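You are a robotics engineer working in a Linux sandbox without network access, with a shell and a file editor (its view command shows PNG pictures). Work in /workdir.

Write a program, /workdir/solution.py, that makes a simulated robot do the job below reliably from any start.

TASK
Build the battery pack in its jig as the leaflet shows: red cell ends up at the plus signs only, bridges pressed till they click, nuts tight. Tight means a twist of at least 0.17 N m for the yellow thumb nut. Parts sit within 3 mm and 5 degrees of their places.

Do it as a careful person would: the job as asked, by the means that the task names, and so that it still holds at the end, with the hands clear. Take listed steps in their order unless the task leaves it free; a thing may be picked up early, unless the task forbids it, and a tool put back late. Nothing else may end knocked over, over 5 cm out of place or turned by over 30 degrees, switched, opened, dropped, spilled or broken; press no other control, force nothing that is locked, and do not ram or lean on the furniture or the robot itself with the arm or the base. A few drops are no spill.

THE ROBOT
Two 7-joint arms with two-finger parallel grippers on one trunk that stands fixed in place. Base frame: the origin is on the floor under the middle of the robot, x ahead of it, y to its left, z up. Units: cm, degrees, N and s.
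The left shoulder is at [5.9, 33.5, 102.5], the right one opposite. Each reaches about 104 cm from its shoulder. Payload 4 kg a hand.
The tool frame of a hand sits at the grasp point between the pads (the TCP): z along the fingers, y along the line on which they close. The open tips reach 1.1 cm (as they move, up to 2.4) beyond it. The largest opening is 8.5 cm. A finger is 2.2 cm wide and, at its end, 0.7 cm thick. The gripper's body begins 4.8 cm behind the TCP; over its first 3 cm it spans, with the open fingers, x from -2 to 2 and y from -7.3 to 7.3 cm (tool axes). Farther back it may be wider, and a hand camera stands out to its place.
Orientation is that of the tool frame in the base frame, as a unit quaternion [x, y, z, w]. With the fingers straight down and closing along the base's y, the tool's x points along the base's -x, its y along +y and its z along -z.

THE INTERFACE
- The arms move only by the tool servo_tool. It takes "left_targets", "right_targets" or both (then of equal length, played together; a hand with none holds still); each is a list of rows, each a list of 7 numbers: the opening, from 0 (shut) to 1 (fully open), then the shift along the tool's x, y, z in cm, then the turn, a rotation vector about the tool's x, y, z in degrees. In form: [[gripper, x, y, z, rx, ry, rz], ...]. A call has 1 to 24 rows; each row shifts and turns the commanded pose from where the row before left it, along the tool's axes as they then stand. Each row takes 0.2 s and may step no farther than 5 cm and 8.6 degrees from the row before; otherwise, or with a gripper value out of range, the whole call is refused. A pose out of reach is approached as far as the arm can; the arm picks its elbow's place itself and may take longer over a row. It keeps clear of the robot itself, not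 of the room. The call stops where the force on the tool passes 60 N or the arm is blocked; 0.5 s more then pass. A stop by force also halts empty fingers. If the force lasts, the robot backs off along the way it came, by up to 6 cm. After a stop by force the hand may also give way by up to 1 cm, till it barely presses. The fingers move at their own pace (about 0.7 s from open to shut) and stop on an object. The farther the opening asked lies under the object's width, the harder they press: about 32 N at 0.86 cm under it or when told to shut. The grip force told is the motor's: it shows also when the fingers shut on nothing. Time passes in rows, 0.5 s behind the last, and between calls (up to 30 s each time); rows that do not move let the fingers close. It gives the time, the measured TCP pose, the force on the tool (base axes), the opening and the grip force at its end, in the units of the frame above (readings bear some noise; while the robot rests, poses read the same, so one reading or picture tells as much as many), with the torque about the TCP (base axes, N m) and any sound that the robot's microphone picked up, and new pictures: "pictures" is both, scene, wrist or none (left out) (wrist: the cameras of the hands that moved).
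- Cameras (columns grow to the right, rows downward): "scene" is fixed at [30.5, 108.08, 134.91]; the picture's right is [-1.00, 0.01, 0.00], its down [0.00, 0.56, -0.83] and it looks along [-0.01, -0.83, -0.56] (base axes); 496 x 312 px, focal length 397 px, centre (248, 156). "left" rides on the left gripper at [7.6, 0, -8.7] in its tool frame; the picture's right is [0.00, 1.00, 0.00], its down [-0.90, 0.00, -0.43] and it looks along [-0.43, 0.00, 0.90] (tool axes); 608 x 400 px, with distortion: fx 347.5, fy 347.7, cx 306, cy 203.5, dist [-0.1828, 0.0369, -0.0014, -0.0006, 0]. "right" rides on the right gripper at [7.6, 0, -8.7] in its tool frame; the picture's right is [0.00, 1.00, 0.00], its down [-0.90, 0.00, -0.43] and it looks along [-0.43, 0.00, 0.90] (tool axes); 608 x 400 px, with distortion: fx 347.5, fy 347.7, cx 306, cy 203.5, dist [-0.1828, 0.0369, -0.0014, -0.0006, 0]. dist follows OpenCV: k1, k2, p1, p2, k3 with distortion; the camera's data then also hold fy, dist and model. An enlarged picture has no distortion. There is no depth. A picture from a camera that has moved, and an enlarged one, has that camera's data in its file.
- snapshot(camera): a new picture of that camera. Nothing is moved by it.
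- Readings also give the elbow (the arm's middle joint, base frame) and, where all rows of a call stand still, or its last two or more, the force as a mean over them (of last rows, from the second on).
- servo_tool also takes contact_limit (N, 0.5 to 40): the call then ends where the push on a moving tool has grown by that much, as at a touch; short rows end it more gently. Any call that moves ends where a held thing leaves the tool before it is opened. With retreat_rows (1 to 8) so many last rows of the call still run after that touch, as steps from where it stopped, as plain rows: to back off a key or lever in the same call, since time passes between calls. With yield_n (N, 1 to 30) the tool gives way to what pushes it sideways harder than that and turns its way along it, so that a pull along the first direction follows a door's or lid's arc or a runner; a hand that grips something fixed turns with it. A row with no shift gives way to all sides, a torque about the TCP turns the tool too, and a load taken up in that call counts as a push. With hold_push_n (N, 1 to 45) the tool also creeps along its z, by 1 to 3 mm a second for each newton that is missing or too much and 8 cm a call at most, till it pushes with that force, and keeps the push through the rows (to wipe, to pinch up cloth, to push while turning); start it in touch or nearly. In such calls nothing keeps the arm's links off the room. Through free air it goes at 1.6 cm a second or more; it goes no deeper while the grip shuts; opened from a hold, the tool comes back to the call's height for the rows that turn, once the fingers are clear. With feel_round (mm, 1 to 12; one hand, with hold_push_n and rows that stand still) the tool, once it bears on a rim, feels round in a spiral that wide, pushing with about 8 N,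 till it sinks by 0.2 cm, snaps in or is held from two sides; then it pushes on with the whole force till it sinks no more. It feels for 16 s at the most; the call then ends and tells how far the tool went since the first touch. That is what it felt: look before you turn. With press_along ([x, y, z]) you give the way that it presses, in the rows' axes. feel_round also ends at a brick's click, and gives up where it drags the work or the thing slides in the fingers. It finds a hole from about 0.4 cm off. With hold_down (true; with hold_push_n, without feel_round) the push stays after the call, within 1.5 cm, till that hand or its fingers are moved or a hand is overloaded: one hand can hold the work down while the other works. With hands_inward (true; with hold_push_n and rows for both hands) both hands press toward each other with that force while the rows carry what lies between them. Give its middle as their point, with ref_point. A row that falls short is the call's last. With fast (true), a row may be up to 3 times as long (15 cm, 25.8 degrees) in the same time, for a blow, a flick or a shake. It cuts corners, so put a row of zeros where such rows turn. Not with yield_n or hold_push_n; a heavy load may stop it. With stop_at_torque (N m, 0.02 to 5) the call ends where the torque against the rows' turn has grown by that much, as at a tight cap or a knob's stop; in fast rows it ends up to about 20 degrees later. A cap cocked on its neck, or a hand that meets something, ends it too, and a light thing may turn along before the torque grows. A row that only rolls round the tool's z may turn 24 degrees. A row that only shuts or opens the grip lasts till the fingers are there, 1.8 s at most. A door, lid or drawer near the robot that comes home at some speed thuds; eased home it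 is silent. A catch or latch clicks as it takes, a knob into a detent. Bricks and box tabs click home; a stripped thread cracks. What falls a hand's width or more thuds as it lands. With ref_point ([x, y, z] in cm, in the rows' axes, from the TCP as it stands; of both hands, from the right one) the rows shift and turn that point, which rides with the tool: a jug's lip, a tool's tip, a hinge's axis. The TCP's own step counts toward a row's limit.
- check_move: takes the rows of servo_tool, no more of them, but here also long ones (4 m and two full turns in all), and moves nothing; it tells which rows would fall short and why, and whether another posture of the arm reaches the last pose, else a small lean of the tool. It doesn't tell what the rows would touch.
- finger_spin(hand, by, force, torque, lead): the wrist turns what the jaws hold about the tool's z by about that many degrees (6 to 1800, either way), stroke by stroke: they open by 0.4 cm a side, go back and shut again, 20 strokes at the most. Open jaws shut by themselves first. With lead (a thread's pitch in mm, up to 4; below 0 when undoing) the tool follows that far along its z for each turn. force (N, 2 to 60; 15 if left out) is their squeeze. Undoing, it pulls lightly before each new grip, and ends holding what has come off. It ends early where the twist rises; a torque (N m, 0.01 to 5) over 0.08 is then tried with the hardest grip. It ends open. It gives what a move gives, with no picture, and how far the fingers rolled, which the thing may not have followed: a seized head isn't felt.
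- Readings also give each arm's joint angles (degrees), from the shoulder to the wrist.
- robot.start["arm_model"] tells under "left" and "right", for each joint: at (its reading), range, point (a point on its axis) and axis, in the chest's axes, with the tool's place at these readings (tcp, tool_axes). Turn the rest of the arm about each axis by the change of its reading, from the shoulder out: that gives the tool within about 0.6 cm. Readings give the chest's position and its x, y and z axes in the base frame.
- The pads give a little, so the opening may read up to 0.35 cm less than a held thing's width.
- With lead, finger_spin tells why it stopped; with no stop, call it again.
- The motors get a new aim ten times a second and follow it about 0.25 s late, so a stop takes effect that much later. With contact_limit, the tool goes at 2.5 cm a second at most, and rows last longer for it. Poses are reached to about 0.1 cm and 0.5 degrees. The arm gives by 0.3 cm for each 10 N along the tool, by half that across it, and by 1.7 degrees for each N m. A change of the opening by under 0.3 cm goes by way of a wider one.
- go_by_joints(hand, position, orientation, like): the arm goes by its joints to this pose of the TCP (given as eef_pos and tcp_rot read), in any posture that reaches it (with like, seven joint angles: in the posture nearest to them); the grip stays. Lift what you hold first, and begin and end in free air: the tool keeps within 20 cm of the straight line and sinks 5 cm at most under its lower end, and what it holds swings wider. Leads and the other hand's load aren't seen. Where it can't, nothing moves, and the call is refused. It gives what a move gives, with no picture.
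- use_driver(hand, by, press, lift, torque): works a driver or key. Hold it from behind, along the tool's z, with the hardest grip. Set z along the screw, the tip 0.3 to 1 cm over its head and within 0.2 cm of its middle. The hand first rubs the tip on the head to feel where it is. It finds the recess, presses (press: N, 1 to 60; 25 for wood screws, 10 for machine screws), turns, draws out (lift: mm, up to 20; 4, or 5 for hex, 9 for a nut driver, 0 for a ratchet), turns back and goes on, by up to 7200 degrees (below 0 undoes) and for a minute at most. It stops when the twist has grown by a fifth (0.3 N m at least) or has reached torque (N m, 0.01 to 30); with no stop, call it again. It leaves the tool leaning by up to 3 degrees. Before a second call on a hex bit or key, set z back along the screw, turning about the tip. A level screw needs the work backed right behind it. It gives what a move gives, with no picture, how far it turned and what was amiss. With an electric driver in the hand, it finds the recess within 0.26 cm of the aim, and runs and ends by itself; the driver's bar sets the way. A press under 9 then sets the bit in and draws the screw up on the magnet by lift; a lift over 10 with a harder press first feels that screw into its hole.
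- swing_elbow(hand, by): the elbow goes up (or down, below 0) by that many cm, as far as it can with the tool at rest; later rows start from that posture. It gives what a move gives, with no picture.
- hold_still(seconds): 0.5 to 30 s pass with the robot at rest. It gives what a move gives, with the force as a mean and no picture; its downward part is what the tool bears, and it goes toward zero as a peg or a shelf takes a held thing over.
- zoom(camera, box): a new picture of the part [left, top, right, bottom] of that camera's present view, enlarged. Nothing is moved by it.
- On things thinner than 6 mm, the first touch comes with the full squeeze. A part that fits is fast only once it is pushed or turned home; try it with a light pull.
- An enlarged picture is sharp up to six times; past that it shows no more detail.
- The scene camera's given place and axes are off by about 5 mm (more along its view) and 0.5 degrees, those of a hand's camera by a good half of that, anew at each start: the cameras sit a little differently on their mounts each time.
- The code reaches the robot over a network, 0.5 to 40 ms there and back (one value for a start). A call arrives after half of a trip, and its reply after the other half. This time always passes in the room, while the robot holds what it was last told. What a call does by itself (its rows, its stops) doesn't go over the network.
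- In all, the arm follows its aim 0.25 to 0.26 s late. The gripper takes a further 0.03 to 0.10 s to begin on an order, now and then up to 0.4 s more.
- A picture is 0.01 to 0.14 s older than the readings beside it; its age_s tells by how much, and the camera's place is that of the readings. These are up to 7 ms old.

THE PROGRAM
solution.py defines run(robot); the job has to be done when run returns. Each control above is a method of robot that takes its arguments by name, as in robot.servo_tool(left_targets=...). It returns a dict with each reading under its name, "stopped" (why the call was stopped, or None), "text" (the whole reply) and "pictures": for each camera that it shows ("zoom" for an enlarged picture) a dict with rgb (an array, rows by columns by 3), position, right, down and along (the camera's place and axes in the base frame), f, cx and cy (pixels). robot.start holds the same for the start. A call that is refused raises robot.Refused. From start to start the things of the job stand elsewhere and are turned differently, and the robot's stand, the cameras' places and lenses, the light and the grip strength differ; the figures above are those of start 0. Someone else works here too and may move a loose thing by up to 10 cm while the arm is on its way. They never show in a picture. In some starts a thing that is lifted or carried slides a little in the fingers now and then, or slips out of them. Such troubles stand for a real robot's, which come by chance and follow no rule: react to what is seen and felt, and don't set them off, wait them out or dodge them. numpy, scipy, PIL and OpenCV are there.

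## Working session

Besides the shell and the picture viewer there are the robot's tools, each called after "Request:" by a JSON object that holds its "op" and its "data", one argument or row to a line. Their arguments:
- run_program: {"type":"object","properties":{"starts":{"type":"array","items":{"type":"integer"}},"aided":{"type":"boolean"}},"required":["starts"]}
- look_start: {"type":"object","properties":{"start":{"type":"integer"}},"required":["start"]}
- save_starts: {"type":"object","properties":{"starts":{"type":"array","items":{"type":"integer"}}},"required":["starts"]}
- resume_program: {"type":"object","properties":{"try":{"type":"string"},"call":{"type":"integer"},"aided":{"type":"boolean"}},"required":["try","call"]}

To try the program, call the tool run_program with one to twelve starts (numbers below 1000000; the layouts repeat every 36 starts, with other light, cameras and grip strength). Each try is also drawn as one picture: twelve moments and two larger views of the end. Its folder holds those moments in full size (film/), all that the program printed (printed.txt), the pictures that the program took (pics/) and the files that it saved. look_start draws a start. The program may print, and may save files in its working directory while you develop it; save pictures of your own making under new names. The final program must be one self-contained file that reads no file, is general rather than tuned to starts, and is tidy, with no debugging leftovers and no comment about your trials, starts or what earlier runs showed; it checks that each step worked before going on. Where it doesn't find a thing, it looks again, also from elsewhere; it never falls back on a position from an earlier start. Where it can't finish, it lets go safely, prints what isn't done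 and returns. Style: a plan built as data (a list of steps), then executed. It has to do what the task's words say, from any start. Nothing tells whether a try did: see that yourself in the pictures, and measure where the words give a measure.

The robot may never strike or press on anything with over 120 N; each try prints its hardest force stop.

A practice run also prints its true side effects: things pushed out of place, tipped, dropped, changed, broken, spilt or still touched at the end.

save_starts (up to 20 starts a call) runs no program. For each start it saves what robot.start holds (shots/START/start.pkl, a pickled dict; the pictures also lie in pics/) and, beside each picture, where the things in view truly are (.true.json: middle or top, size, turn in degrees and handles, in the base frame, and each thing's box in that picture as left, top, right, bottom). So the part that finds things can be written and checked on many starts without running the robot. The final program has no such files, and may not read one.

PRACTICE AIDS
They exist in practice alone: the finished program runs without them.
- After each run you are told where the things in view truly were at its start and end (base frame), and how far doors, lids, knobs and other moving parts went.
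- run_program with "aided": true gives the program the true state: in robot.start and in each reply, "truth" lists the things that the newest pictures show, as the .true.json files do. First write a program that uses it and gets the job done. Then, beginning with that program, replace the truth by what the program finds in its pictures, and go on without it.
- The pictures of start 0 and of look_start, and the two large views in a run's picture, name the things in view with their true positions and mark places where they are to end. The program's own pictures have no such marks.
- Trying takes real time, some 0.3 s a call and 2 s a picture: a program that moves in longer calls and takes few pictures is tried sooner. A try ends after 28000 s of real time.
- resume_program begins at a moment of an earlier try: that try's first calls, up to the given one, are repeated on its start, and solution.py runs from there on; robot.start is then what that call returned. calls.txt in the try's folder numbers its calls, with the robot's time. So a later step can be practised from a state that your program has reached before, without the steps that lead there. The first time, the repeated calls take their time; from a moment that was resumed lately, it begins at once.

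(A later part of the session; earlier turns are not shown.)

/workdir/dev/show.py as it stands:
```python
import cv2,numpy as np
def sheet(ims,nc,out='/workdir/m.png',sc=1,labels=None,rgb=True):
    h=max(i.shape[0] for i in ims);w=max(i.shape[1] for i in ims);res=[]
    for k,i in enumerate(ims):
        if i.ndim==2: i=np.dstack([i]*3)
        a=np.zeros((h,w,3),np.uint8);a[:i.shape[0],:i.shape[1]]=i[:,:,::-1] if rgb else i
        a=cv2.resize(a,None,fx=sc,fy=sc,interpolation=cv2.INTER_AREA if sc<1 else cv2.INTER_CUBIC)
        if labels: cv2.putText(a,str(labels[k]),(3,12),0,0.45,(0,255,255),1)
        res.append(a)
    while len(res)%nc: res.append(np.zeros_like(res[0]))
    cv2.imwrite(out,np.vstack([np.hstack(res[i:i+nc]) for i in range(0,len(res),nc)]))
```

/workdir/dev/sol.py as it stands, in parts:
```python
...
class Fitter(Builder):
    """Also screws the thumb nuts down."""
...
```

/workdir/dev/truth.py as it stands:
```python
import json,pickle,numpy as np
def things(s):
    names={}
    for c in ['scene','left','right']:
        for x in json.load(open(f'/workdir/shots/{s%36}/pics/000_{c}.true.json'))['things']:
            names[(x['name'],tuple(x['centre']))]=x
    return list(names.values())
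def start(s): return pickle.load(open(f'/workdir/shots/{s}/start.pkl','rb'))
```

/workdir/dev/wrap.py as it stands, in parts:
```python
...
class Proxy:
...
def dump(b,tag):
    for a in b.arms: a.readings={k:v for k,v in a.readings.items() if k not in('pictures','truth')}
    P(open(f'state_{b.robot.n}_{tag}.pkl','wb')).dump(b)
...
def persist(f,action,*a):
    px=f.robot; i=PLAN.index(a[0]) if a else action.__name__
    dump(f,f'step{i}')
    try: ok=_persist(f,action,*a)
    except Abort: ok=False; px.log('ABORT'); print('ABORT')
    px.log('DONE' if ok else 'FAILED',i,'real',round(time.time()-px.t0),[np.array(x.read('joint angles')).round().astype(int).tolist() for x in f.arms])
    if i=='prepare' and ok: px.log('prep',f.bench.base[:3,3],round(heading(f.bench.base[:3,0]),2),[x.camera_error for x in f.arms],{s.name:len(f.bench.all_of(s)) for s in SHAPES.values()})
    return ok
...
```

Request:
{"op": "run_program", "data": {
  "starts": [314,315,316,317,318,319,320,321,322,323,324,325],
  "aided": false
}}

```text
start 314: the program ran to its end; ended at 740 s after 467 calls; force stops 0; side effects: none; picture: runs/065_start314/film.png
truly, at the start (base frame, cm): purple cell middle [58.4, 6.2, 77.4], turned -30.0 degrees; purple cell middle [37.5, 19.0, 77.8], turned -90.0 degrees; purple cell middle [31.0, 0.5, 77.4], turned 27.0 degrees; purple cell middle [37.5, 13.4, 77.8], turned -90.0 degrees; purple cell middle [28.5, 4.5, 77.4], turned -56.0 degrees; purple cell middle [37.5, 10.6, 77.8], turned -90.0 degrees; cell spacer middle [30.2, -16.3, 74.7], turned -85.0 degrees; pack hood middle [39.9, -12.9, 75.1], turned -98.0 degrees; link bridge middle [43.6, 24.4, 74.8], turned 8.0 degrees; link bridge middle [51.9, 17.3, 74.9], turned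 -43.0 degrees; link bridge middle [62.5, 14.1, 74.9], turned -29.0 degrees; yellow thumb nut middle [51.0, -24.9, 74.9], turned 170.0 degrees; yellow thumb nut middle [55.6, -19.6, 74.9], turned -54.0 degrees; pack base middle [50.5, -3.5, 79.9], turned -90.0 degrees
truly, at the end (base frame, cm): purple cell middle [50.5, -9.3, 78.5], turned -103.0 degrees; cell spacer middle [50.5, -3.5, 81.7], turned -90.0 degrees; pack hood middle [50.5, -3.5, 83.1], turned -90.0 degrees; yellow thumb nut middle [50.5, 4.4, 84.7], turned -174.0 degrees; yellow thumb nut middle [50.5, -11.4, 84.7], turned -69.0 degrees
The pack is built.

start 315: the program ran to its end; ended at 742 s after 449 calls; force stops 0; side effects: none; picture: runs/065_start315/film.png
truly, at the start (base frame, cm): purple cell middle [42.0, 26.5, 77.2], turned 78.0 degrees; purple cell middle [37.5, 19.0, 77.8], turned -90.0 degrees; purple cell middle [53.9, 12.2, 77.4], turned 42.0 degrees; purple cell middle [37.5, 13.4, 77.8], turned -90.0 degrees; purple cell middle [28.4, 0.1, 77.4], turned 91.0 degrees; purple cell middle [37.5, 10.6, 77.8], turned -90.0 degrees; cell spacer middle [30.1, -17.6, 74.7], turned 114.0 degrees; pack hood middle [39.8, -12.6, 75.1], turned -92.0 degrees; link bridge middle [49.4, 13.3, 74.9], turned -84.0 degrees; link bridge middle [58.7, 6.9, 74.9], turned -19.0 degrees; link bridge middle [53.9, 23.4, 74.9], turned -87.0 degrees; yellow thumb nut middle [59.4, -14.2, 74.9], turned 70.0 degrees; yellow thumb nut middle [61.8, -24.7, 74.9], turned 74.0 degrees; pack base middle [50.5, -3.5, 79.9], turned -90.0 degrees; leaflet middle [80.0, -4.4, 87.5], turned -86.0 degrees
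truly, at the end (base frame, cm): purple cell middle [50.5, -9.2, 78.5], turned -106.0 degrees; purple cell middle [50.5, -6.9, 78.5], turned 105.0 degrees; cell spacer middle [50.5, -3.5, 81.7], turned 89.0 degrees; pack hood middle [50.5, -3.5, 83.1], turned -91.0 degrees; link bridge middle [50.5, -8.1, 82.6], turned -90.0 degrees; link bridge middle [50.5, -3.5, 82.6], turned -90.0 degrees; link bridge middle [50.6, 1.1, 82.6], turned -91.0 degrees; yellow thumb nut middle [50.5, 4.5, 84.7], turned 59.0 degrees; yellow thumb nut middle [50.5, -11.3, 84.7], turned 57.0 degrees; blue speaker cell middle [57.9, 60.5, 75.7], turned -90.0 degrees; speaker shell middle [57.5, 82.0, 76.6], turned -90.0 degrees; amplifier board middle [59.9, 50.5, 77.3], turned -90.0 degrees; parts board middle [62.0, 60.5, 74.9], turned -90.0 degrees
The pack is built.

start 316: the program ran to its end; ended at 1007 s after 602 calls; force stops 0; side effects: none; picture: runs/065_start316/film.png
truly, at the start (base frame, cm): purple cell middle [72.1, 28.6, 77.2], turned 40.0 degrees; purple cell middle [68.2, 22.3, 77.8], turned -135.0 degrees; purple cell middle [49.6, 4.6, 77.4], turned -48.0 degrees; purple cell middle [64.3, 18.3, 77.8], turned -135.0 degrees; purple cell middle [59.4, 6.4, 77.4], turned 170.0 degrees; purple cell middle [62.3, 16.3, 77.8], turned -135.0 degrees; cell spacer middle [43.8, 8.5, 74.7], turned -146.0 degrees; pack hood middle [43.4, -7.3, 75.1], turned -131.0 degrees; link bridge middle [74.7, 14.8, 74.9], turned -150.0 degrees; link bridge middle [76.4, 9.4, 74.9], turned -110.0 degrees; link bridge middle [85.5, 2.7, 74.9], turned -148.0 degrees; yellow thumb nut middle [62.2, -12.4, 74.9], turned 113.0 degrees; yellow thumb nut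 middle [49.2, -13.9, 74.9], turned -54.0 degrees; pack base middle [61.5, -2.8, 79.9], turned -135.0 degrees; leaflet middle [73.7, -21.9, 87.5], turned -129.0 degrees
truly, at the end (base frame, cm): purple cell middle [57.5, -6.9, 78.5], turned -75.0 degrees; cell spacer middle [61.5, -2.9, 81.7], turned -135.0 degrees; pack hood middle [61.5, -2.9, 83.1], turned -135.0 degrees; yellow thumb nut middle [55.9, -8.4, 84.7], turned 83.0 degrees; yellow thumb nut middle [67.2, 2.7, 84.7], turned -65.0 degrees
Trouble: the cell slipped out of the fingers.
Trouble: the cell slipped out of the fingers.
The pack is built.

start 317: the program ran to its end; ended at 944 s after 589 calls; force stops 0; side effects: none; picture: runs/065_start317/film.png
truly, at the start (base frame, cm): purple cell middle [72.2, 20.9, 77.2], turned -152.0 degrees; purple cell middle [68.2, 15.2, 77.8], turned -135.0 degrees; purple cell middle [66.7, 2.3, 77.4], turned -140.0 degrees; purple cell middle [64.3, 11.2, 77.8], turned -135.0 degrees; purple cell middle [61.8, -1.7, 77.4], turned -44.0 degrees; purple cell middle [62.3, 9.3, 77.8], turned -135.0 degrees; cell spacer middle [34.3, -9.4, 74.7], turned -132.0 degrees; pack hood middle [43.8, -10.9, 75.1], turned -145.0 degrees; link bridge middle [74.3, 13.0, 74.9], turned -32.0 degrees; link bridge middle [81.3, 9.2, 74.9], turned 62.0 degrees; link bridge middle [89.0, 4.6, 74.7], turned 69.0 degrees; yellow thumb nut middle [43.7, -21.4, 74.9], turned -73.0 degrees; yellow thumb nut middle [70.0, -14.2, 74.9], turned -87.0 degrees; pack base middle [61.5, -9.9, 79.9], turned -135.0 degrees; leaflet middle [77.0, -31.6, 87.5], turned -140.0 degrees
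truly, at the end (base frame, cm): purple cell middle [59.0, -12.4, 78.5], turned 112.0 degrees; purple cell middle [63.9, -7.5, 78.5], turned 164.0 degrees; purple cell middle [62.3, -9.2, 78.5], turned -178.0 degrees; purple cell middle [57.4, -14.0, 78.5], turned -151.0 degrees; purple cell middle [65.6, -5.9, 78.5], turned 76.0 degrees; purple cell middle [60.6, -10.8, 78.5], turned -149.0 degrees; cell spacer middle [61.5, -9.9, 81.7], turned -135.0 degrees; pack hood middle [61.6, -9.9, 83.1], turned -135.0 degrees; link bridge middle [64.7, -6.7, 82.6], turned -135.0 degrees; link bridge middle [61.5, -9.9, 82.6], turned 44.0 degrees; link bridge middle [58.2, -13.2, 82.6], turned 45.0 degrees; yellow thumb nut middle [55.9, -15.5, 84.7], turned -102.0 degrees; yellow thumb nut middle [67.1, -4.4, 84.7], turned -106.0 degrees
Trouble: the cell slipped out of the fingers.
Trouble: the bridge slipped out of the fingers.
The pack is built.

start 318: the program ran to its end; ended at 709 s after 378 calls; force stops 0; side effects: none; picture: runs/065_start318/film.png
truly, at the start (base frame, cm): purple cell middle [72.7, 16.8, 77.4], turned -166.0 degrees; purple cell middle [68.2, 22.3, 77.8], turned -135.0 degrees; purple cell middle [58.2, 22.3, 77.4], turned -73.0 degrees; purple cell middle [64.3, 18.3, 77.8], turned -135.0 degrees; purple cell middle [54.3, 7.4, 77.4], turned -99.0 degrees; purple cell middle [62.3, 16.3, 77.8], turned -135.0 degrees; cell spacer middle [36.1, 0.1, 74.7], turned -114.0 degrees; pack hood middle [47.0, -5.0, 75.1], turned -124.0 degrees; link bridge middle [74.3, 23.7, 74.8], turned 139.0 degrees; link bridge middle [81.5, 3.2, 74.9], turned -159.0 degrees; link bridge middle [73.7, 7.2, 74.9], turned 40.0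 degrees; yellow thumb nut middle [49.9, -16.2, 74.9], turned 50.0 degrees; yellow thumb nut middle [58.6, -18.4, 74.9], turned 32.0 degrees; pack base middle [61.5, -2.8, 79.9], turned -135.0 degrees; leaflet middle [77.0, -24.0, 87.5], turned -126.0 degrees
truly, at the end (base frame, cm): purple cell middle [59.1, -5.3, 78.5], turned -166.0 degrees; purple cell middle [57.4, -7.0, 78.5], turned -165.0 degrees; purple cell middle [62.3, -2.0, 78.5], turned -57.0 degrees; purple cell middle [60.7, -3.7, 78.5], turned -150.0 degrees; purple cell middle [65.6, 1.2, 78.5], turned 6.0 degrees; purple cell middle [63.9, -0.4, 78.5], turned -135.0 degrees; cell spacer middle [66.8, -4.9, 75.0], turned -139.0 degrees; pack hood middle [47.0, -5.0, 75.1], turned -124.0 degrees; link bridge middle [74.3, 23.7, 74.8], turned 139.0 degrees; link bridge middle [81.5, 3.2, 74.9], turned -159.0 degrees; link bridge middle [73.7, 7.2, 74.9], turned 40.0 degrees; yellow thumb nut middle [49.9, -16.2, 74.9], turned 50.0 degrees; yellow thumb nut middle [58.6, -18.4, 74.9], turned 32.0 degrees
Trouble: the spacer slipped out of the fingers.
Trouble: no hand can get at the spacer.
Trouble: no hand can get at the spacer.
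Trouble: no hand can get at the spacer.
Trouble: no hand can get at the spacer.
Trouble: no hand can get at the spacer.
Trouble: no hand can get at the spacer.
Trouble: no hand can get at the spacer.
Trouble: no hand can get at the spacer.
Trouble: no hand can get at the spacer.
Not done: spacer over the cells; bridge 1 clicked in; bridge 2 clicked in; bridge 3 clicked in; hood over the bridges; thumb nut 1 on and tight; thumb nut 2 on and tight.

start 319: the program ran to its end; ended at 867 s after 524 calls; force stops 0; side effects: none; picture: runs/065_start319/film.png
truly, at the start (base frame, cm): purple cell middle [88.7, 29.5, 77.2], turned -25.0 degrees; purple cell middle [71.8, 25.8, 77.8], turned -135.0 degrees; purple cell middle [68.2, 17.2, 77.4], turned 102.0 degrees; purple cell middle [67.8, 21.8, 77.8], turned -135.0 degrees; purple cell middle [58.1, 23.6, 77.4], turned 130.0 degrees; purple cell middle [65.8, 19.9, 77.8], turned -135.0 degrees; cell spacer middle [47.2, 9.3, 74.7], turned 67.0 degrees; pack hood middle [45.8, -5.4, 75.1], turned -133.0 degrees; link bridge middle [81.9, 14.3, 74.9], turned 46.0 degrees; link bridge middle [76.0, 31.3, 74.7], turned -77.0 degrees; link bridge middle [76.7, 12.1, 74.9], turned -55.0 degrees; yellow thumb nut middle [71.0, -6.6, 74.9], turned 88.0 degrees; yellow thumb nut middle [63.2, -16.4, 74.9], turned -53.0 degrees; pack base middle [65.1, 0.7, 79.9], turned -135.0 degrees
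truly, at the end (base frame, cm): cell spacer middle [65.1, 0.8, 81.7], turned 45.0 degrees; pack hood middle [65.1, 0.8, 83.1], turned -135.0 degrees; yellow thumb nut middle [59.5, -4.8, 84.7], turned 64.0 degrees; yellow thumb nut middle [70.7, 6.3, 84.7], turned -63.0 degrees
Trouble: the fingers missed the bridge.
Trouble: the bridge slipped out of the fingers.
The pack is built.

start 320: the program ran to its end; ended at 757 s after 479 calls; force stops 0; side effects: none; picture: runs/065_start320/film.png
truly, at the start (base frame, cm): purple cell middle [65.1, 30.5, 77.4], turned 108.0 degrees; purple cell middle [71.8, 25.8, 77.8], turned -135.0 degrees; purple cell middle [67.3, 13.0, 77.4], turned 70.0 degrees; purple cell middle [67.8, 21.8, 77.8], turned -135.0 degrees; purple cell middle [58.6, 15.1, 77.4], turned -33.0 degrees; purple cell middle [65.8, 19.9, 77.8], turned -135.0 degrees; cell spacer middle [54.4, 20.2, 74.7], turned 50.0 degrees; pack hood middle [54.1, 2.9, 75.1], turned -128.0 degrees; link bridge middle [72.6, 16.8, 74.9], turned -19.0 degrees; link bridge middle [78.4, 10.6, 74.9], turned 4.0 degrees; link bridge middle [83.8, 3.2, 74.9], turned -90.0 degrees; yellow thumb nut middle [47.2, -12.8, 74.9], turned -139.0 degrees; yellow thumb nut middle [41.2, -8.9, 74.9], turned -30.0 degrees; pack base middle [65.1, 0.7, 79.9], turned -135.0 degrees; leaflet middle [83.3, -21.0, 87.5], turned -131.0 degrees
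truly, at the end (base frame, cm): cell spacer middle [65.0, 0.7, 81.7], turned 45.0 degrees; pack hood middle [65.1, 0.7, 83.1], turned -135.0 degrees; yellow thumb nut middle [70.6, 6.2, 84.7], turned -147.0 degrees; yellow thumb nut middle [59.4, -4.9, 84.7], turned -45.0 degrees
The pack is built.

start 321: the program ran to its end; ended at 885 s after 546 calls; force stops 0; side effects: none; picture: runs/065_start321/film.png
truly, at the start (base frame, cm): purple cell middle [50.3, 18.5, 77.4], turned -70.0 degrees; purple cell middle [68.2, 22.3, 77.8], turned -135.0 degrees; purple cell middle [55.3, 14.4, 77.4], turned 143.0 degrees; purple cell middle [64.3, 18.3, 77.8], turned -135.0 degrees; purple cell middle [69.2, 10.6, 77.4], turned 20.0 degrees; purple cell middle [62.3, 16.3, 77.8], turned -135.0 degrees; cell spacer middle [44.2, -3.6, 74.7], turned 37.0 degrees; pack hood middle [60.0, -16.8, 75.1], turned 48.0 degrees; link bridge middle [74.5, 17.3, 74.9], turned -123.0 degrees; link bridge middle [81.2, 4.5, 74.9], turned -100.0 degrees; link bridge middle [87.7, 10.6, 74.9], turned -93.0 degrees; yellow thumb nut middle [46.5, -13.9, 74.9], turned 152.0 degrees; yellow thumb nut middle [41.1, -17.6, 74.9], turned -124.0 degrees; pack base middle [61.5, -2.8, 79.9], turned -135.0 degrees
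truly, at the end (base frame, cm): purple cell middle [57.4, -6.9, 78.5], turned -168.0 degrees; cell spacer middle [61.5, -2.8, 81.7], turned 45.0 degrees; pack hood middle [61.6, -2.8, 83.1], turned 45.0 degrees; yellow thumb nut middle [67.1, 2.7, 84.7], turned 134.0 degrees; yellow thumb nut middle [55.9, -8.4, 84.7], turned -139.0 degrees
Trouble: the bridge slipped out of the fingers.
The pack is built.

start 322: the program ran to its end; ended at 754 s after 475 calls; force stops 0; side effects: none; picture: runs/065_start322/film.png
truly, at the start (base frame, cm): purple cell middle [62.7, 16.8, 77.8], turned -135.0 degrees; purple cell middle [64.7, 18.7, 77.8], turned -135.0 degrees; purple cell middle [56.7, 5.5, 77.4], turned 86.0 degrees; purple cell middle [60.7, 14.8, 77.8], turned -135.0 degrees; purple cell middle [47.0, 6.7, 77.4], turned 110.0 degrees; purple cell middle [58.8, 12.8, 77.8], turned -135.0 degrees; cell spacer middle [35.4, -5.0, 74.7], turned -167.0 degrees; pack hood middle [52.8, 19.2, 75.1], turned -150.0 degrees; link bridge middle [65.2, 10.1, 74.9], turned -164.0 degrees; link bridge middle [77.4, 16.8, 74.7], turned 0.0 degrees; link bridge middle [67.5, -9.0, 74.9], turned 176.0 degrees; yellow thumb nut middle [40.6, -16.3, 74.9], turned -48.0 degrees; yellow thumb nut middle [57.7, -24.8, 74.9], turned 5.0 degrees; pack base middle [58.0, -6.4, 79.9], turned -135.0 degrees; leaflet middle [75.7, -28.9, 87.5], turned -131.0 degrees
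truly, at the end (base frame, cm): purple cell middle [55.5, -8.9, 78.5], turned -167.0 degrees; purple cell middle [53.8, -10.5, 78.5], turned -166.0 degrees; purple cell middle [57.1, -7.2, 78.5], turned -149.0 degrees; cell spacer middle [58.0, -6.4, 81.7], turned -135.0 degrees; pack hood middle [58.0, -6.4, 83.1], turned -135.0 degrees; yellow thumb nut middle [63.6, -0.8, 84.7], turned -40.0 degrees; yellow thumb nut middle [52.4, -12.0, 84.7], turned -161.0 degrees
Trouble: the nut slipped out of the fingers.
The pack is built.

start 323: the program ran to its end; ended at 758 s after 479 calls; force stops 0; side effects: none; picture: runs/065_start323/film.png
truly, at the start (base frame, cm): purple cell middle [66.1, 11.5, 77.4], turned 41.0 degrees; purple cell middle [68.2, 22.3, 77.8], turned -135.0 degrees; purple cell middle [49.8, 1.2, 77.4], turned 78.0 degrees; purple cell middle [64.3, 18.3, 77.8], turned -135.0 degrees; purple cell middle [55.4, 5.0, 77.4], turned 174.0 degrees; purple cell middle [62.3, 16.3, 77.8], turned -135.0 degrees; cell spacer middle [43.1, 3.2, 74.7], turned 44.0 degrees; pack hood middle [47.5, -21.1, 75.1], turned -54.0 degrees; link bridge middle [76.7, 8.1, 74.9], turned -116.0 degrees; link bridge middle [72.4, 14.6, 74.9], turned 54.0 degrees; link bridge middle [85.0, 10.8, 74.9], turned -106.0 degrees; yellow thumb nut middle [62.9, -14.5, 74.9], turned -42.0 degrees; yellow thumb nut middle [50.5, -14.2, 74.9], turned 35.0 degrees; pack base middle [61.5, -2.8, 79.9], turned -135.0 degrees; leaflet middle [84.0, -19.8, 87.5], turned -139.0 degrees
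truly, at the end (base frame, cm): purple cell middle [57.4, -6.9, 78.5], turned -166.0 degrees; cell spacer middle [61.5, -2.9, 81.7], turned 45.0 degrees; pack hood middle [61.5, -2.9, 83.1], turned 45.0 degrees; yellow thumb nut middle [55.9, -8.4, 84.7], turned -59.0 degrees; yellow thumb nut middle [67.1, 2.7, 84.7], turned 15.0 degrees
The pack is built.

start 324: the program ran to its end; ended at 694 s after 449 calls; force stops 0; side effects: none; picture: runs/065_start324/film.png
truly, at the start (base frame, cm): purple cell middle [24.0, 52.9, 77.4], turned 81.0 degrees; purple cell middle [32.5, 54.0, 77.8], turned -90.0 degrees; purple cell middle [26.7, 40.6, 77.4], turned 17.0 degrees; purple cell middle [32.5, 48.4, 77.8], turned -90.0 degrees; purple cell middle [35.6, 42.1, 77.4], turned -64.0 degrees; purple cell middle [32.5, 45.6, 77.8], turned -90.0 degrees; cell spacer middle [23.4, 17.4, 74.7], turned 86.0 degrees; pack hood middle [34.2, 18.2, 75.1], turned -78.0 degrees; link bridge middle [42.3, 47.9, 74.9], turned -52.0 degrees; link bridge middle [45.1, 56.2, 74.9], turned 50.0 degrees; link bridge middle [50.7, 58.3, 74.9], turned 95.0 degrees; yellow thumb nut middle [43.8, 15.3, 74.9], turned 175.0 degrees; yellow thumb nut middle [48.1, 10.3, 74.9], turned 61.0 degrees; pack base middle [45.5, 31.5, 79.9], turned -90.0 degrees
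truly, at the end (base frame, cm): cell spacer middle [45.4, 31.5, 81.7], turned 90.0 degrees; pack hood middle [45.4, 31.6, 83.1], turned -90.0 degrees; yellow thumb nut middle [45.4, 23.7, 84.7], turned 50.0 degrees; brown return box left side middle [29.4, -77.8, 74.1], turned to 0.0 degrees (shut 90.0, open 0.0); brown return box left back ear middle [40.5, -77.8, 74.1], turned to 0.0 degrees (shut 90.0, open 0.0); brown return box left front ear middle [18.1, -77.8, 74.1], turned to -0.0 degrees (shut 90.0, open 0.0); brown return box left lid wing middle [51.6, -78.8, 74.1], turned to 0.0 degrees (shut 90.0, open 0.0); brown return box middle [29.4, -90.5, 74.1], turned -90.0 degrees; brown return box back wall middle [40.6, -90.5, 74.1], turned to -0.0 degrees (shut 90.0, open 0.0)
truly, parts that move: brown return box left back ear turns from 90 (shut) to 0 (open) degrees: 0 at the start, 0 to 0 on the way, 0 at the end; brown return box left side turns from 90 (shut) to 0 (open) degrees: 0 at the start, 0 to 0 on the way, 0 at the end; brown return box left front ear turns from 90 (shut) to 0 (open) degrees: -0 at the start, -0 to -0 on the way, -0 at the end; brown return box left lid wing turns from 90 (shut) to 0 (open) degrees: 0 at the start, 0 to 0 on the way, 0 at the end; brown return box back wall turns from 90 (shut) to 0 (open) degrees: -0 at the start, -0 to -0 on the way, -0 at the end
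The pack is built.

start 325: the program ran to its end; ended at 893 s after 531 calls; force stops 0; side effects: none; picture: runs/065_start325/film.png
truly, at the start (base frame, cm): purple cell middle [61.5, 21.3, 77.4], turned 24.0 degrees; purple cell middle [71.8, 18.7, 77.8], turned -135.0 degrees; purple cell middle [58.5, 16.5, 77.4], turned -57.0 degrees; purple cell middle [67.8, 14.8, 77.8], turned -135.0 degrees; purple cell middle [62.4, 0.2, 77.4], turned 47.0 degrees; purple cell middle [65.8, 12.8, 77.8], turned -135.0 degrees; cell spacer middle [39.1, -6.0, 74.7], turned -129.0 degrees; pack hood middle [52.3, 0.6, 75.1], turned -52.0 degrees; link bridge middle [81.2, 7.1, 74.9], turned -32.0 degrees; link bridge middle [78.1, 12.5, 74.9], turned -121.0 degrees; link bridge middle [90.9, 11.0, 74.7], turned 33.0 degrees; yellow thumb nut middle [51.0, -16.7, 74.9], turned 2.0 degrees; yellow thumb nut middle [56.2, -20.8, 74.9], turned -139.0 degrees; pack base middle [65.1, -6.4, 79.9], turned -135.0 degrees; leaflet middle [79.8, -19.5, 87.5], turned -128.0 degrees
truly, at the end (base frame, cm): purple cell middle [62.6, -8.8, 78.5], turned 24.0 degrees; purple cell middle [60.9, -10.4, 78.5], turned -165.0 degrees; purple cell middle [65.9, -5.5, 78.5], turned -41.0 degrees; purple cell middle [64.2, -7.2, 78.5], turned -150.0 degrees; purple cell middle [69.2, -2.3, 78.5], turned 167.0 degrees; purple cell middle [67.5, -3.9, 78.5], turned -135.0 degrees; cell spacer middle [65.0, -6.4, 81.7], turned -135.0 degrees; pack hood middle [65.1, -6.3, 83.1], turned 44.0 degrees; link bridge middle [68.3, -3.2, 82.6], turned 45.0 degrees; link bridge middle [65.0, -6.4, 82.6], turned -136.0 degrees; link bridge middle [61.8, -9.6, 82.6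], turned 45.0 degrees; yellow thumb nut middle [59.4, -11.9, 84.7], turned -26.0 degrees; yellow thumb nut middle [70.7, -0.8, 84.7], turned -150.0 degrees
The pack is built.
```

```bash
cd /workdir && cmp solution.py dev/final_v5.py && python3 - <<'P'
import sys; sys.path.insert(0,'dev')
from show import sheet
import cv2
ims=[cv2.imread(f'runs/065_start{s}/film.png')[600:,:640] for s in range(314,326)]
sheet(ims[:6],2,'/workdir/m1.png',labels=list(range(314,320)),rgb=False)
sheet(ims[6:],2,'/workdir/m2.png',labels=list(range(320,326)),rgb=False)
P
sed -n 168,230p runs/065_start318/calls.txt | tr '\n' ';'; ls runs/065_start318/pics | grep png | tail -60 | tr '\n' ' '
```

```text
168 261.9 s servo_tool;169 262.9 s hold_still;170 262.9 s snapshot;171 268.0 s servo_tool;172 271.5 s servo_tool;173 272.5 s hold_still;174 272.5 s snapshot;175 275.6 s servo_tool;176 276.7 s hold_still;177 276.7 s snapshot;178 279.7 s servo_tool;179 280.7 s hold_still;180 280.7 s snapshot;181 283.3 s servo_tool;182 284.3 s hold_still;183 284.3 s snapshot;184 287.3 s servo_tool;185 288.3 s hold_still;186 288.3 s snapshot;187 290.7 s swing_elbow;188 294.2 s servo_tool;189 295.2 s hold_still;190 295.3 s snapshot;191 295.9 s zoom;192 298.1 s servo_tool;193 299.1 s hold_still;194 299.1 s snapshot;195 299.5 s zoom;196 300.4 s servo_tool;197 301.8 s servo_tool;198 303.2 s servo_tool;199 304.3 s servo_tool;200 308.6 s servo_tool;201 309.6 s hold_still;202 309.6 s snapshot;203 311.2 s servo_tool;204 312.0 s servo_tool;205 313.1 s servo_tool;206 315.6 s hold_still;207 317.2 s servo_tool;208 318.2 s hold_still;209 318.2 s snapshot;210 322.5 s servo_tool;211 323.5 s hold_still;212 323.5 s snapshot;213 326.5 s servo_tool;214 327.5 s hold_still;215 327.5 s snapshot;216 330.1 s servo_tool;217 331.1 s hold_still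;218 331.1 s snapshot;219 334.1 s servo_tool;220 335.1 s hold_still;221 335.1 s snapshot;222 354.9 s servo_tool;223 355.9 s hold_still;224 355.9 s snapshot;225 360.3 s servo_tool;226 361.3 s hold_still;227 361.3 s snapshot;228 364.3 s servo_tool;229 365.3 s hold_still;230 365.3 s snapshot;202_right.png 206_right.png 209_right.png 212_right.png 215_right.png 220_right.png 221_zoom.png 224_right.png 225_zoom.png 232_right.png 240_right.png 243_right.png 246_right.png 250_right.png 253_right.png 257_right.png 260_right.png 263_right.png 266_right.png 269_right.png 276_right.png 279_right.png 282_right.png 285_right.png 288_right.png 294_right.png 297_right.png 300_right.png 303_right.png 306_right.png 312_right.png 315_right.png 318_right.png 321_right.png 324_right.png 330_right.png 333_right.png 336_right.png 339_right.png 342_right.png 348_right.png 351_right.png 355_right.png 358_right.png 361_right.png 367_right.png 370_right.png 374_right.png 377_right.png 380_right.png 386_right.png 389_right.png 392_right.png 395_right.png 398_right.png 404_right.png 407_right.png 410_right.png 413_right.png 416_right.png 
```

View /workdir/runs/065_start318/film.png

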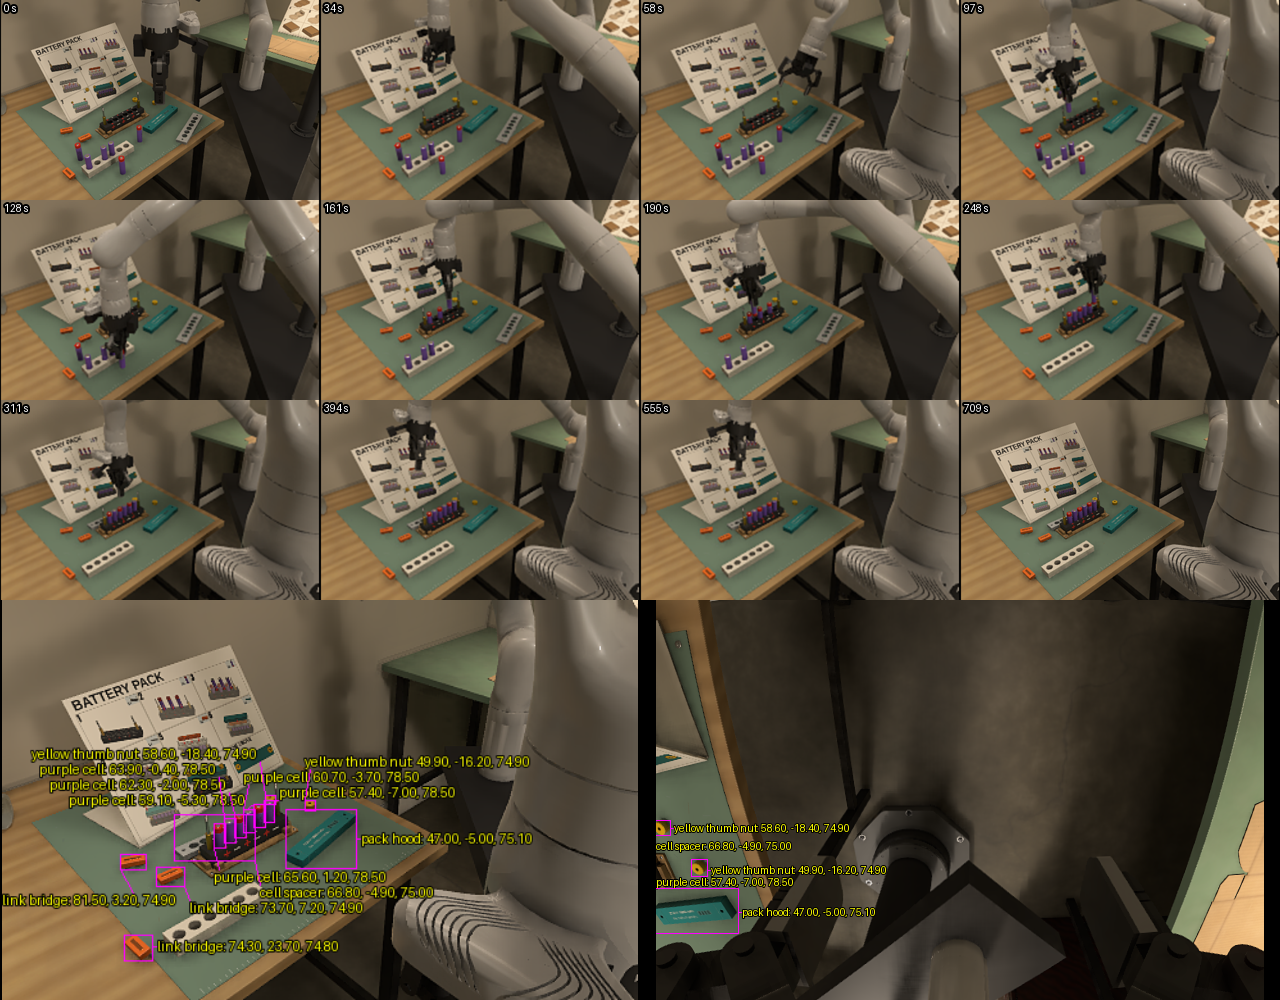

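View /workdir/m1.png

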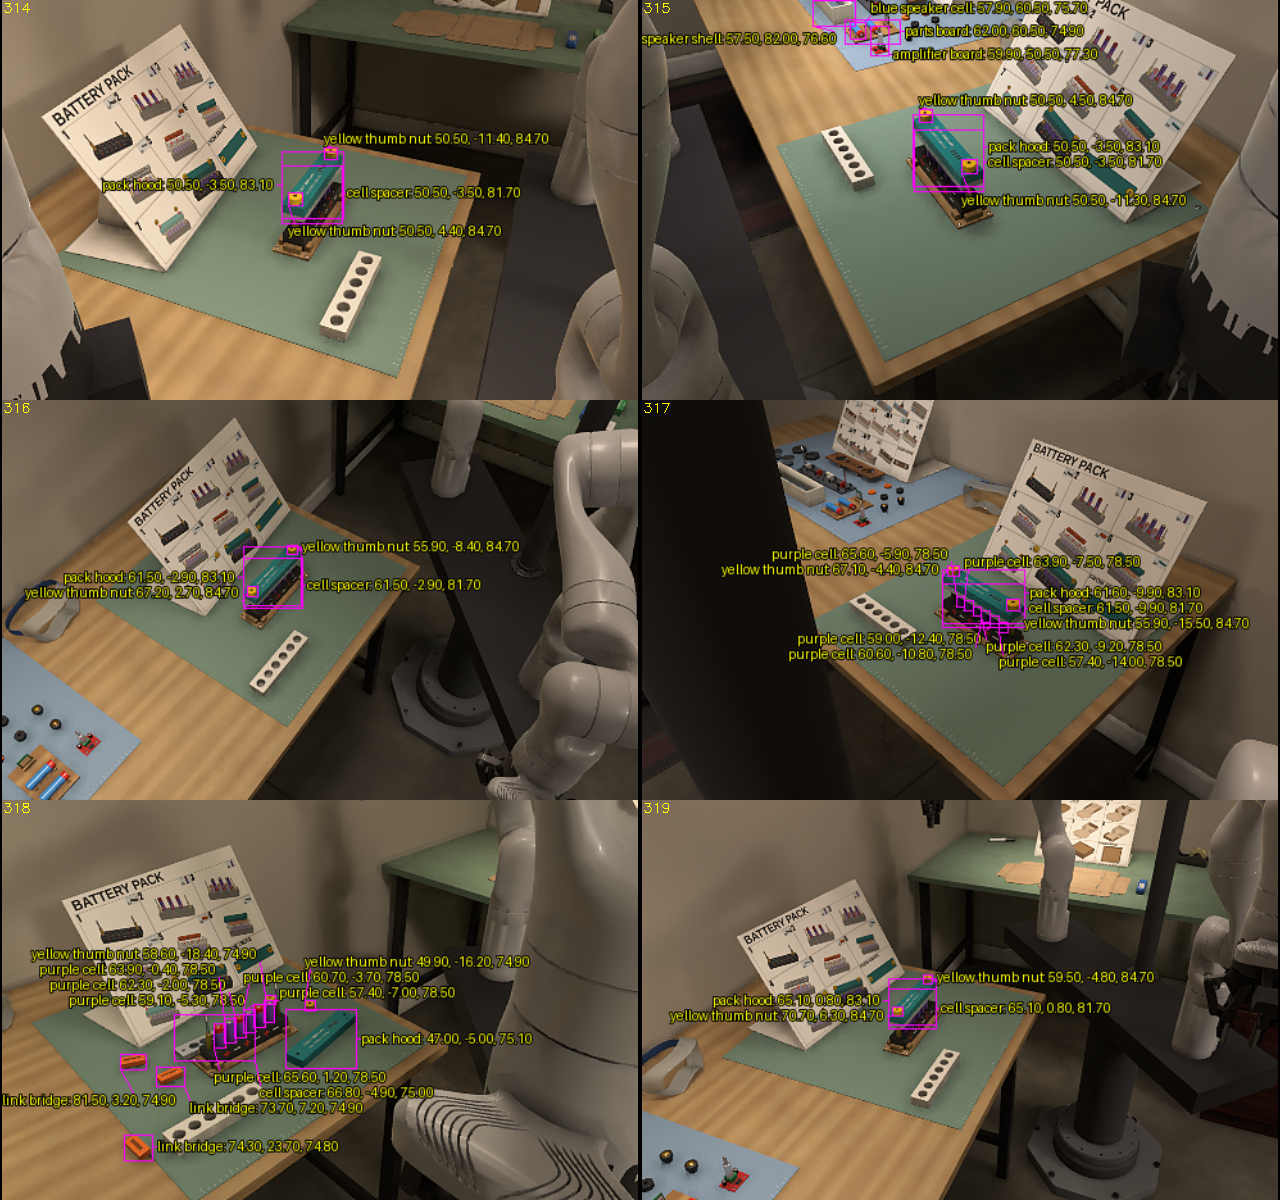

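View /workdir/m2.png

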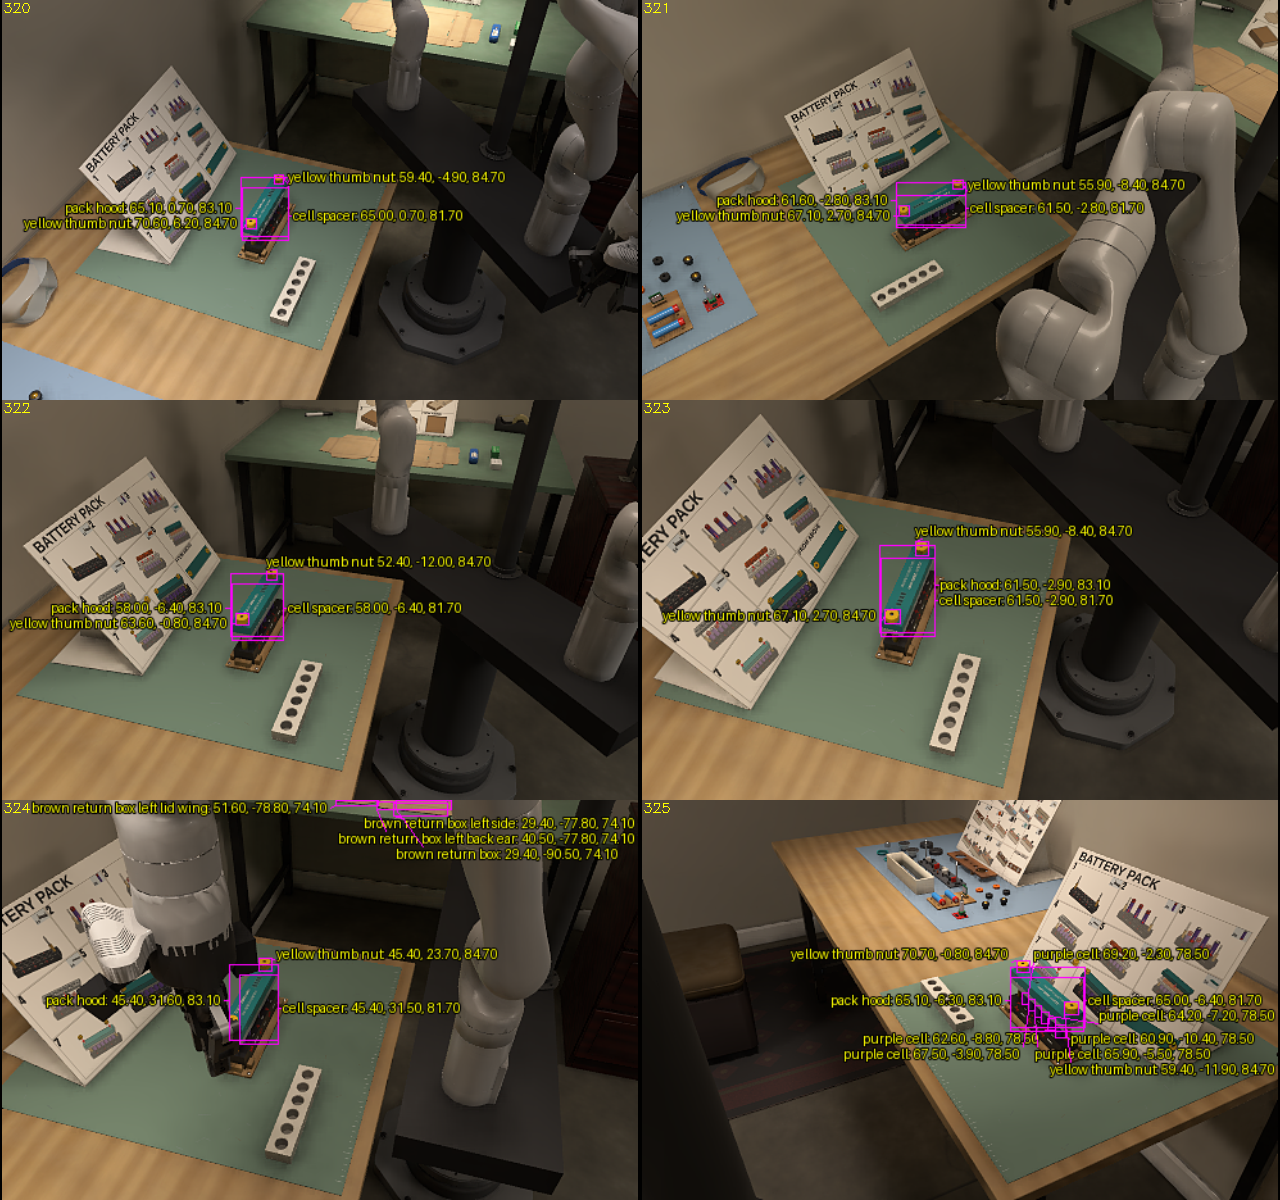

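```bash
cd /workdir && python3 - <<'P'
import sys; sys.path.insert(0,'dev')
from show import sheet
import cv2
ns=(232,240,243,246,250,253)
sheet([cv2.imread(f'runs/065_start318/pics/{n}_right.png') for n in ns],2,labels=ns,rgb=False)
P
```

```text
(no output)
```

View /workdir/m.png

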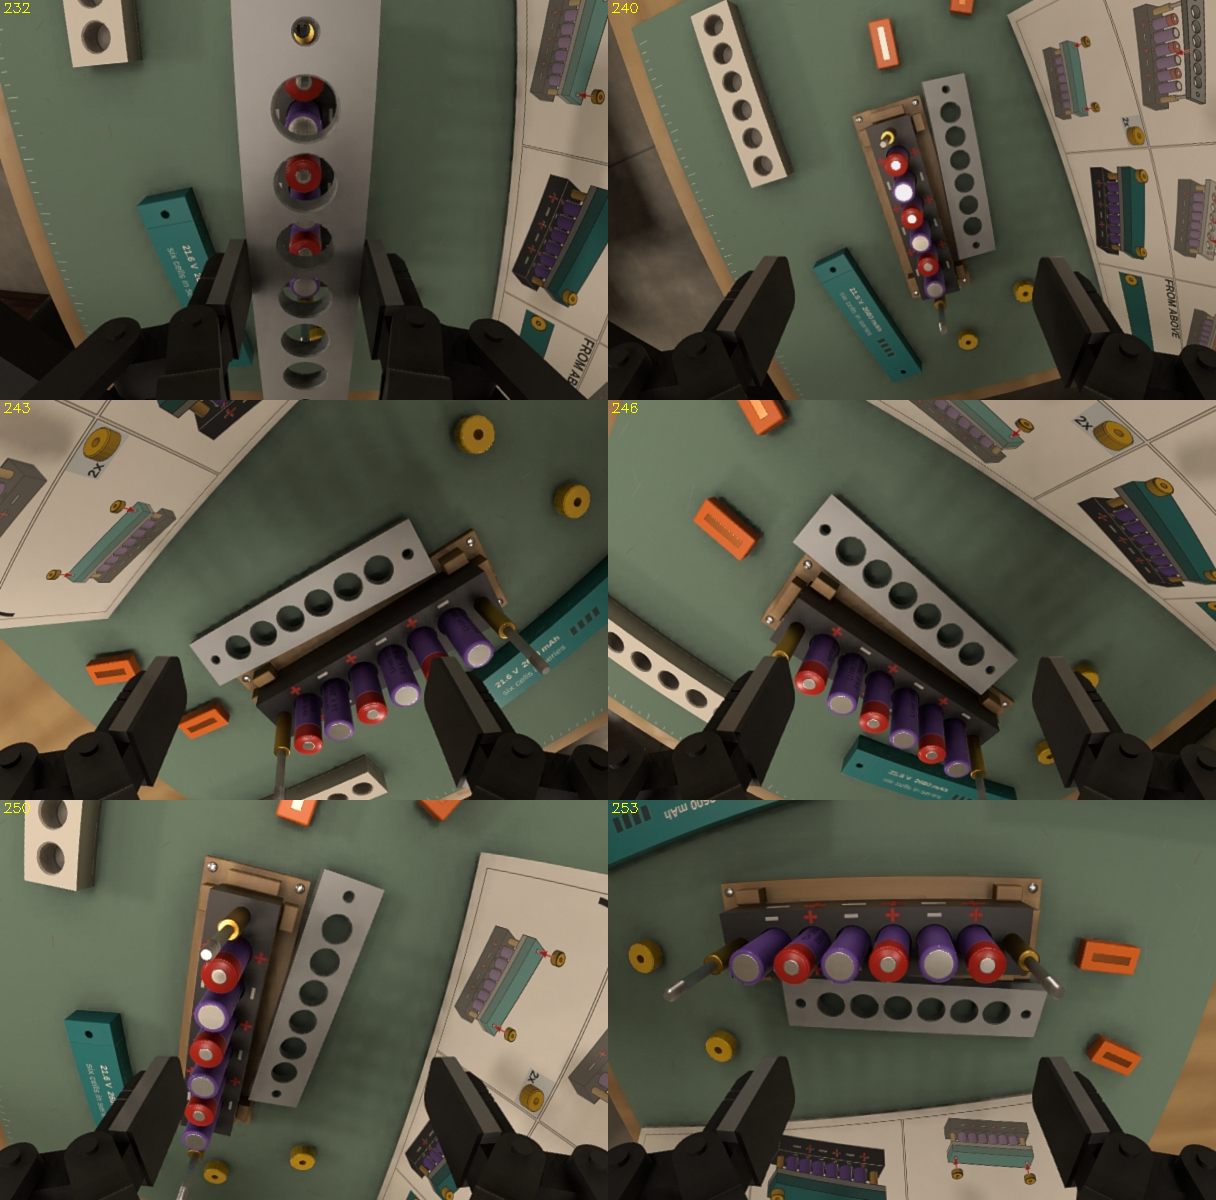

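```bash
cd /workdir && cat > solution.py <<'E'
import sys; sys.path.insert(0,'/workdir/dev')
from wrap import *
def run(robot):
    px=Proxy(robot); f=Fitter(px)
    sol.persist(f,Fitter.prepare); dump(f,'ready')
E
```

```text
(no output)
```

Request:
{"op": "run_program", "data": {
  "starts": [318],
  "aided": true
}}

```text
start 318: the program ran to its end; ended at 69 s after 44 calls; force stops 0; side effects: none; picture: runs/066_start318/film.png
truly, at the start (base frame, cm): purple cell middle [72.7, 16.8, 77.4], turned -166.0 degrees; purple cell middle [68.2, 22.3, 77.8], turned -135.0 degrees; purple cell middle [58.2, 22.3, 77.4], turned -73.0 degrees; purple cell middle [64.3, 18.3, 77.8], turned -135.0 degrees; purple cell middle [54.3, 7.4, 77.4], turned -99.0 degrees; purple cell middle [62.3, 16.3, 77.8], turned -135.0 degrees; cell spacer middle [36.1, 0.1, 74.7], turned -114.0 degrees; pack hood middle [47.0, -5.0, 75.1], turned -124.0 degrees; link bridge middle [74.3, 23.7, 74.8], turned 139.0 degrees; link bridge middle [81.5, 3.2, 74.9], turned -159.0 degrees; link bridge middle [73.7, 7.2, 74.9], turned 40.0 degrees; yellow thumb nut middle [49.9, -16.2, 74.9], turned 50.0 degrees; yellow thumb nut middle [58.6, -18.4, 74.9], turned 32.0 degrees; pack base middle [61.5, -2.8, 79.9], turned -135.0 degrees; leaflet middle [77.0, -24.0, 87.5], turned -126.0 degrees
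truly, at the end (base frame, cm): purple cell middle [72.7, 16.8, 77.4], turned -166.0 degrees; purple cell middle [68.2, 22.3, 77.8], turned -135.0 degrees; purple cell middle [58.2, 22.3, 77.4], turned -73.0 degrees; purple cell middle [64.3, 18.3, 77.8], turned -135.0 degrees; purple cell middle [54.3, 7.4, 77.4], turned -99.0 degrees; purple cell middle [62.3, 16.3, 77.8], turned -135.0 degrees; cell spacer middle [36.1, 0.1, 74.7], turned -114.0 degrees; pack hood middle [47.0, -5.0, 75.1], turned -124.0 degrees; link bridge middle [74.3, 23.7, 74.8], turned 139.0 degrees; link bridge middle [81.5, 3.2, 74.9], turned -159.0 degrees; link bridge middle [73.7, 7.2, 74.9], turned 40.0 degrees; yellow thumb nut middle [49.9, -16.2, 74.9], turned 50.0 degrees; yellow thumb nut middle [58.6, -18.4, 74.9], turned 32.0 degrees; pack base middle [61.5, -2.8, 79.9], turned -135.0 degrees; leaflet middle [77.0, -24.0, 87.5], turned -126.0 degrees
```

```bash
cd /workdir && cp dev/final_v5.py solution.py; ls runs/066_start318 | grep state; cat runs/065_start318/pics/243_right.json | head -c 600; cat src/10_math.py | sed -n 25,123p
```

```text
state_0_stepprepare.pkl
state_44_ready.pkl
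{"position": [68.64, -15.74, 97.26], "right": [-0.9856, -0.1692, 0.004], "down": [-0.1512, 0.8907, 0.4288], "along": [-0.0761, 0.422, -0.9035], "f": 347.5, "cx": 306.0, "cy": 203.5, "fy": 347.7, "dist": [-0.1828, 0.0369, -0.0014, -0.0006, 0], "model": "radial", "age_s": 0.039}        self.arm, self.goal = arm, goal


def unit(v):
    v = np.asarray(v, float)
    return v / np.maximum(np.linalg.norm(v, axis=-1, keepdims=True), 1e-9)


def rot(vector):
    """The matrix of a rotation vector in degrees."""
    return cv2.Rodrigues(np.radians(np.asarray(vector, float)))[0]


def rotvec(matrix):
    return Rotation.from_matrix(matrix).as_rotvec(degrees=True)


def pose(place=(0, 0, 0), turn=np.eye(3)):
    T = np.eye(4)
    T[:3, :3], T[:3, 3] = turn, place
    return T


def flat(x, y, z, yaw=0.0):
    return pose((x, y, z), rot(UP * yaw))


def shifted(T, by):
    return pose(T[:3, 3] + by, T[:3, :3])


def inverse(T):
    return pose(-T[:3, :3].T @ T[:3, 3], T[:3, :3].T)


def apply(T, points):
    return np.asarray(points, float) @ T[:3, :3].T + T[:3, 3]


def turned(T, vector, about):
    """T turned by a rotation vector about a point, both in the base frame."""
    R = rot(vector)
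    return pose(about + R @ (T[:3, 3] - about), R @ T[:3, :3])


def heading(v):
    return math.degrees(math.atan2(v[1], v[0]))


def bearing(degrees):
    return np.array([math.cos(math.radians(degrees)), math.sin(math.radians(degrees)), 0.0])


def wrap(angle, period=360.0):
    return (angle + period / 2) % period - period / 2


def angle_between(a, b):
    return math.degrees(math.acos(np.clip(unit(a) @ unit(b), -1, 1)))


def turn_between(A, B):
    return math.degrees(math.acos(np.clip((np.sum(A[:3, :3] * B[:3, :3]) - 1) / 2, -1, 1)))


def between(A, B, share):
    vector = rotvec(B[:3, :3] @ A[:3, :3].T)
    return pose(A[:3, 3] + (B - A)[:3, 3] * share, rot(vector * share) @ A[:3, :3])


def line(A, B, step, turn=4.0):
    """Poses from A to B, without A, at most a step and a turn apart."""
    count = max(math.ceil(np.linalg.norm((B - A)[:3, 3]) / step), math.ceil(turn_between(A, B) / turn), 1)
    return [between(A, B, (i + 1) / count) for i in range(count)]


def swing(a, b):
    """The shortest rotation vector that takes direction a to direction b."""
    return unit(np.cross(a, b)) * angle_between(a, b)


def gap_xy(a, b):
    return float(np.hypot(a[0] - b[0], a[1] - b[1]))


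def upright(T):
    """Whether its z points up or down rather than sideways."""
    return abs(T[2, 2]) > 0.7


def squared(T):
    """T, turned by the least that makes one of its axes stand plumb."""
    axis = T[:3, np.abs(T[2, :3]).argmax()]
    return turned(T, swing(axis * np.sign(axis[2]), UP), T[:3, 3])


def tool_turn(yaw, pitch=0.0):
    """Fingers down, the camera opposite to yaw; a pitch above 0 lifts the camera's side."""
    return rot(UP * yaw) @ FINGERS_DOWN @ rot((0, pitch, 0))
```

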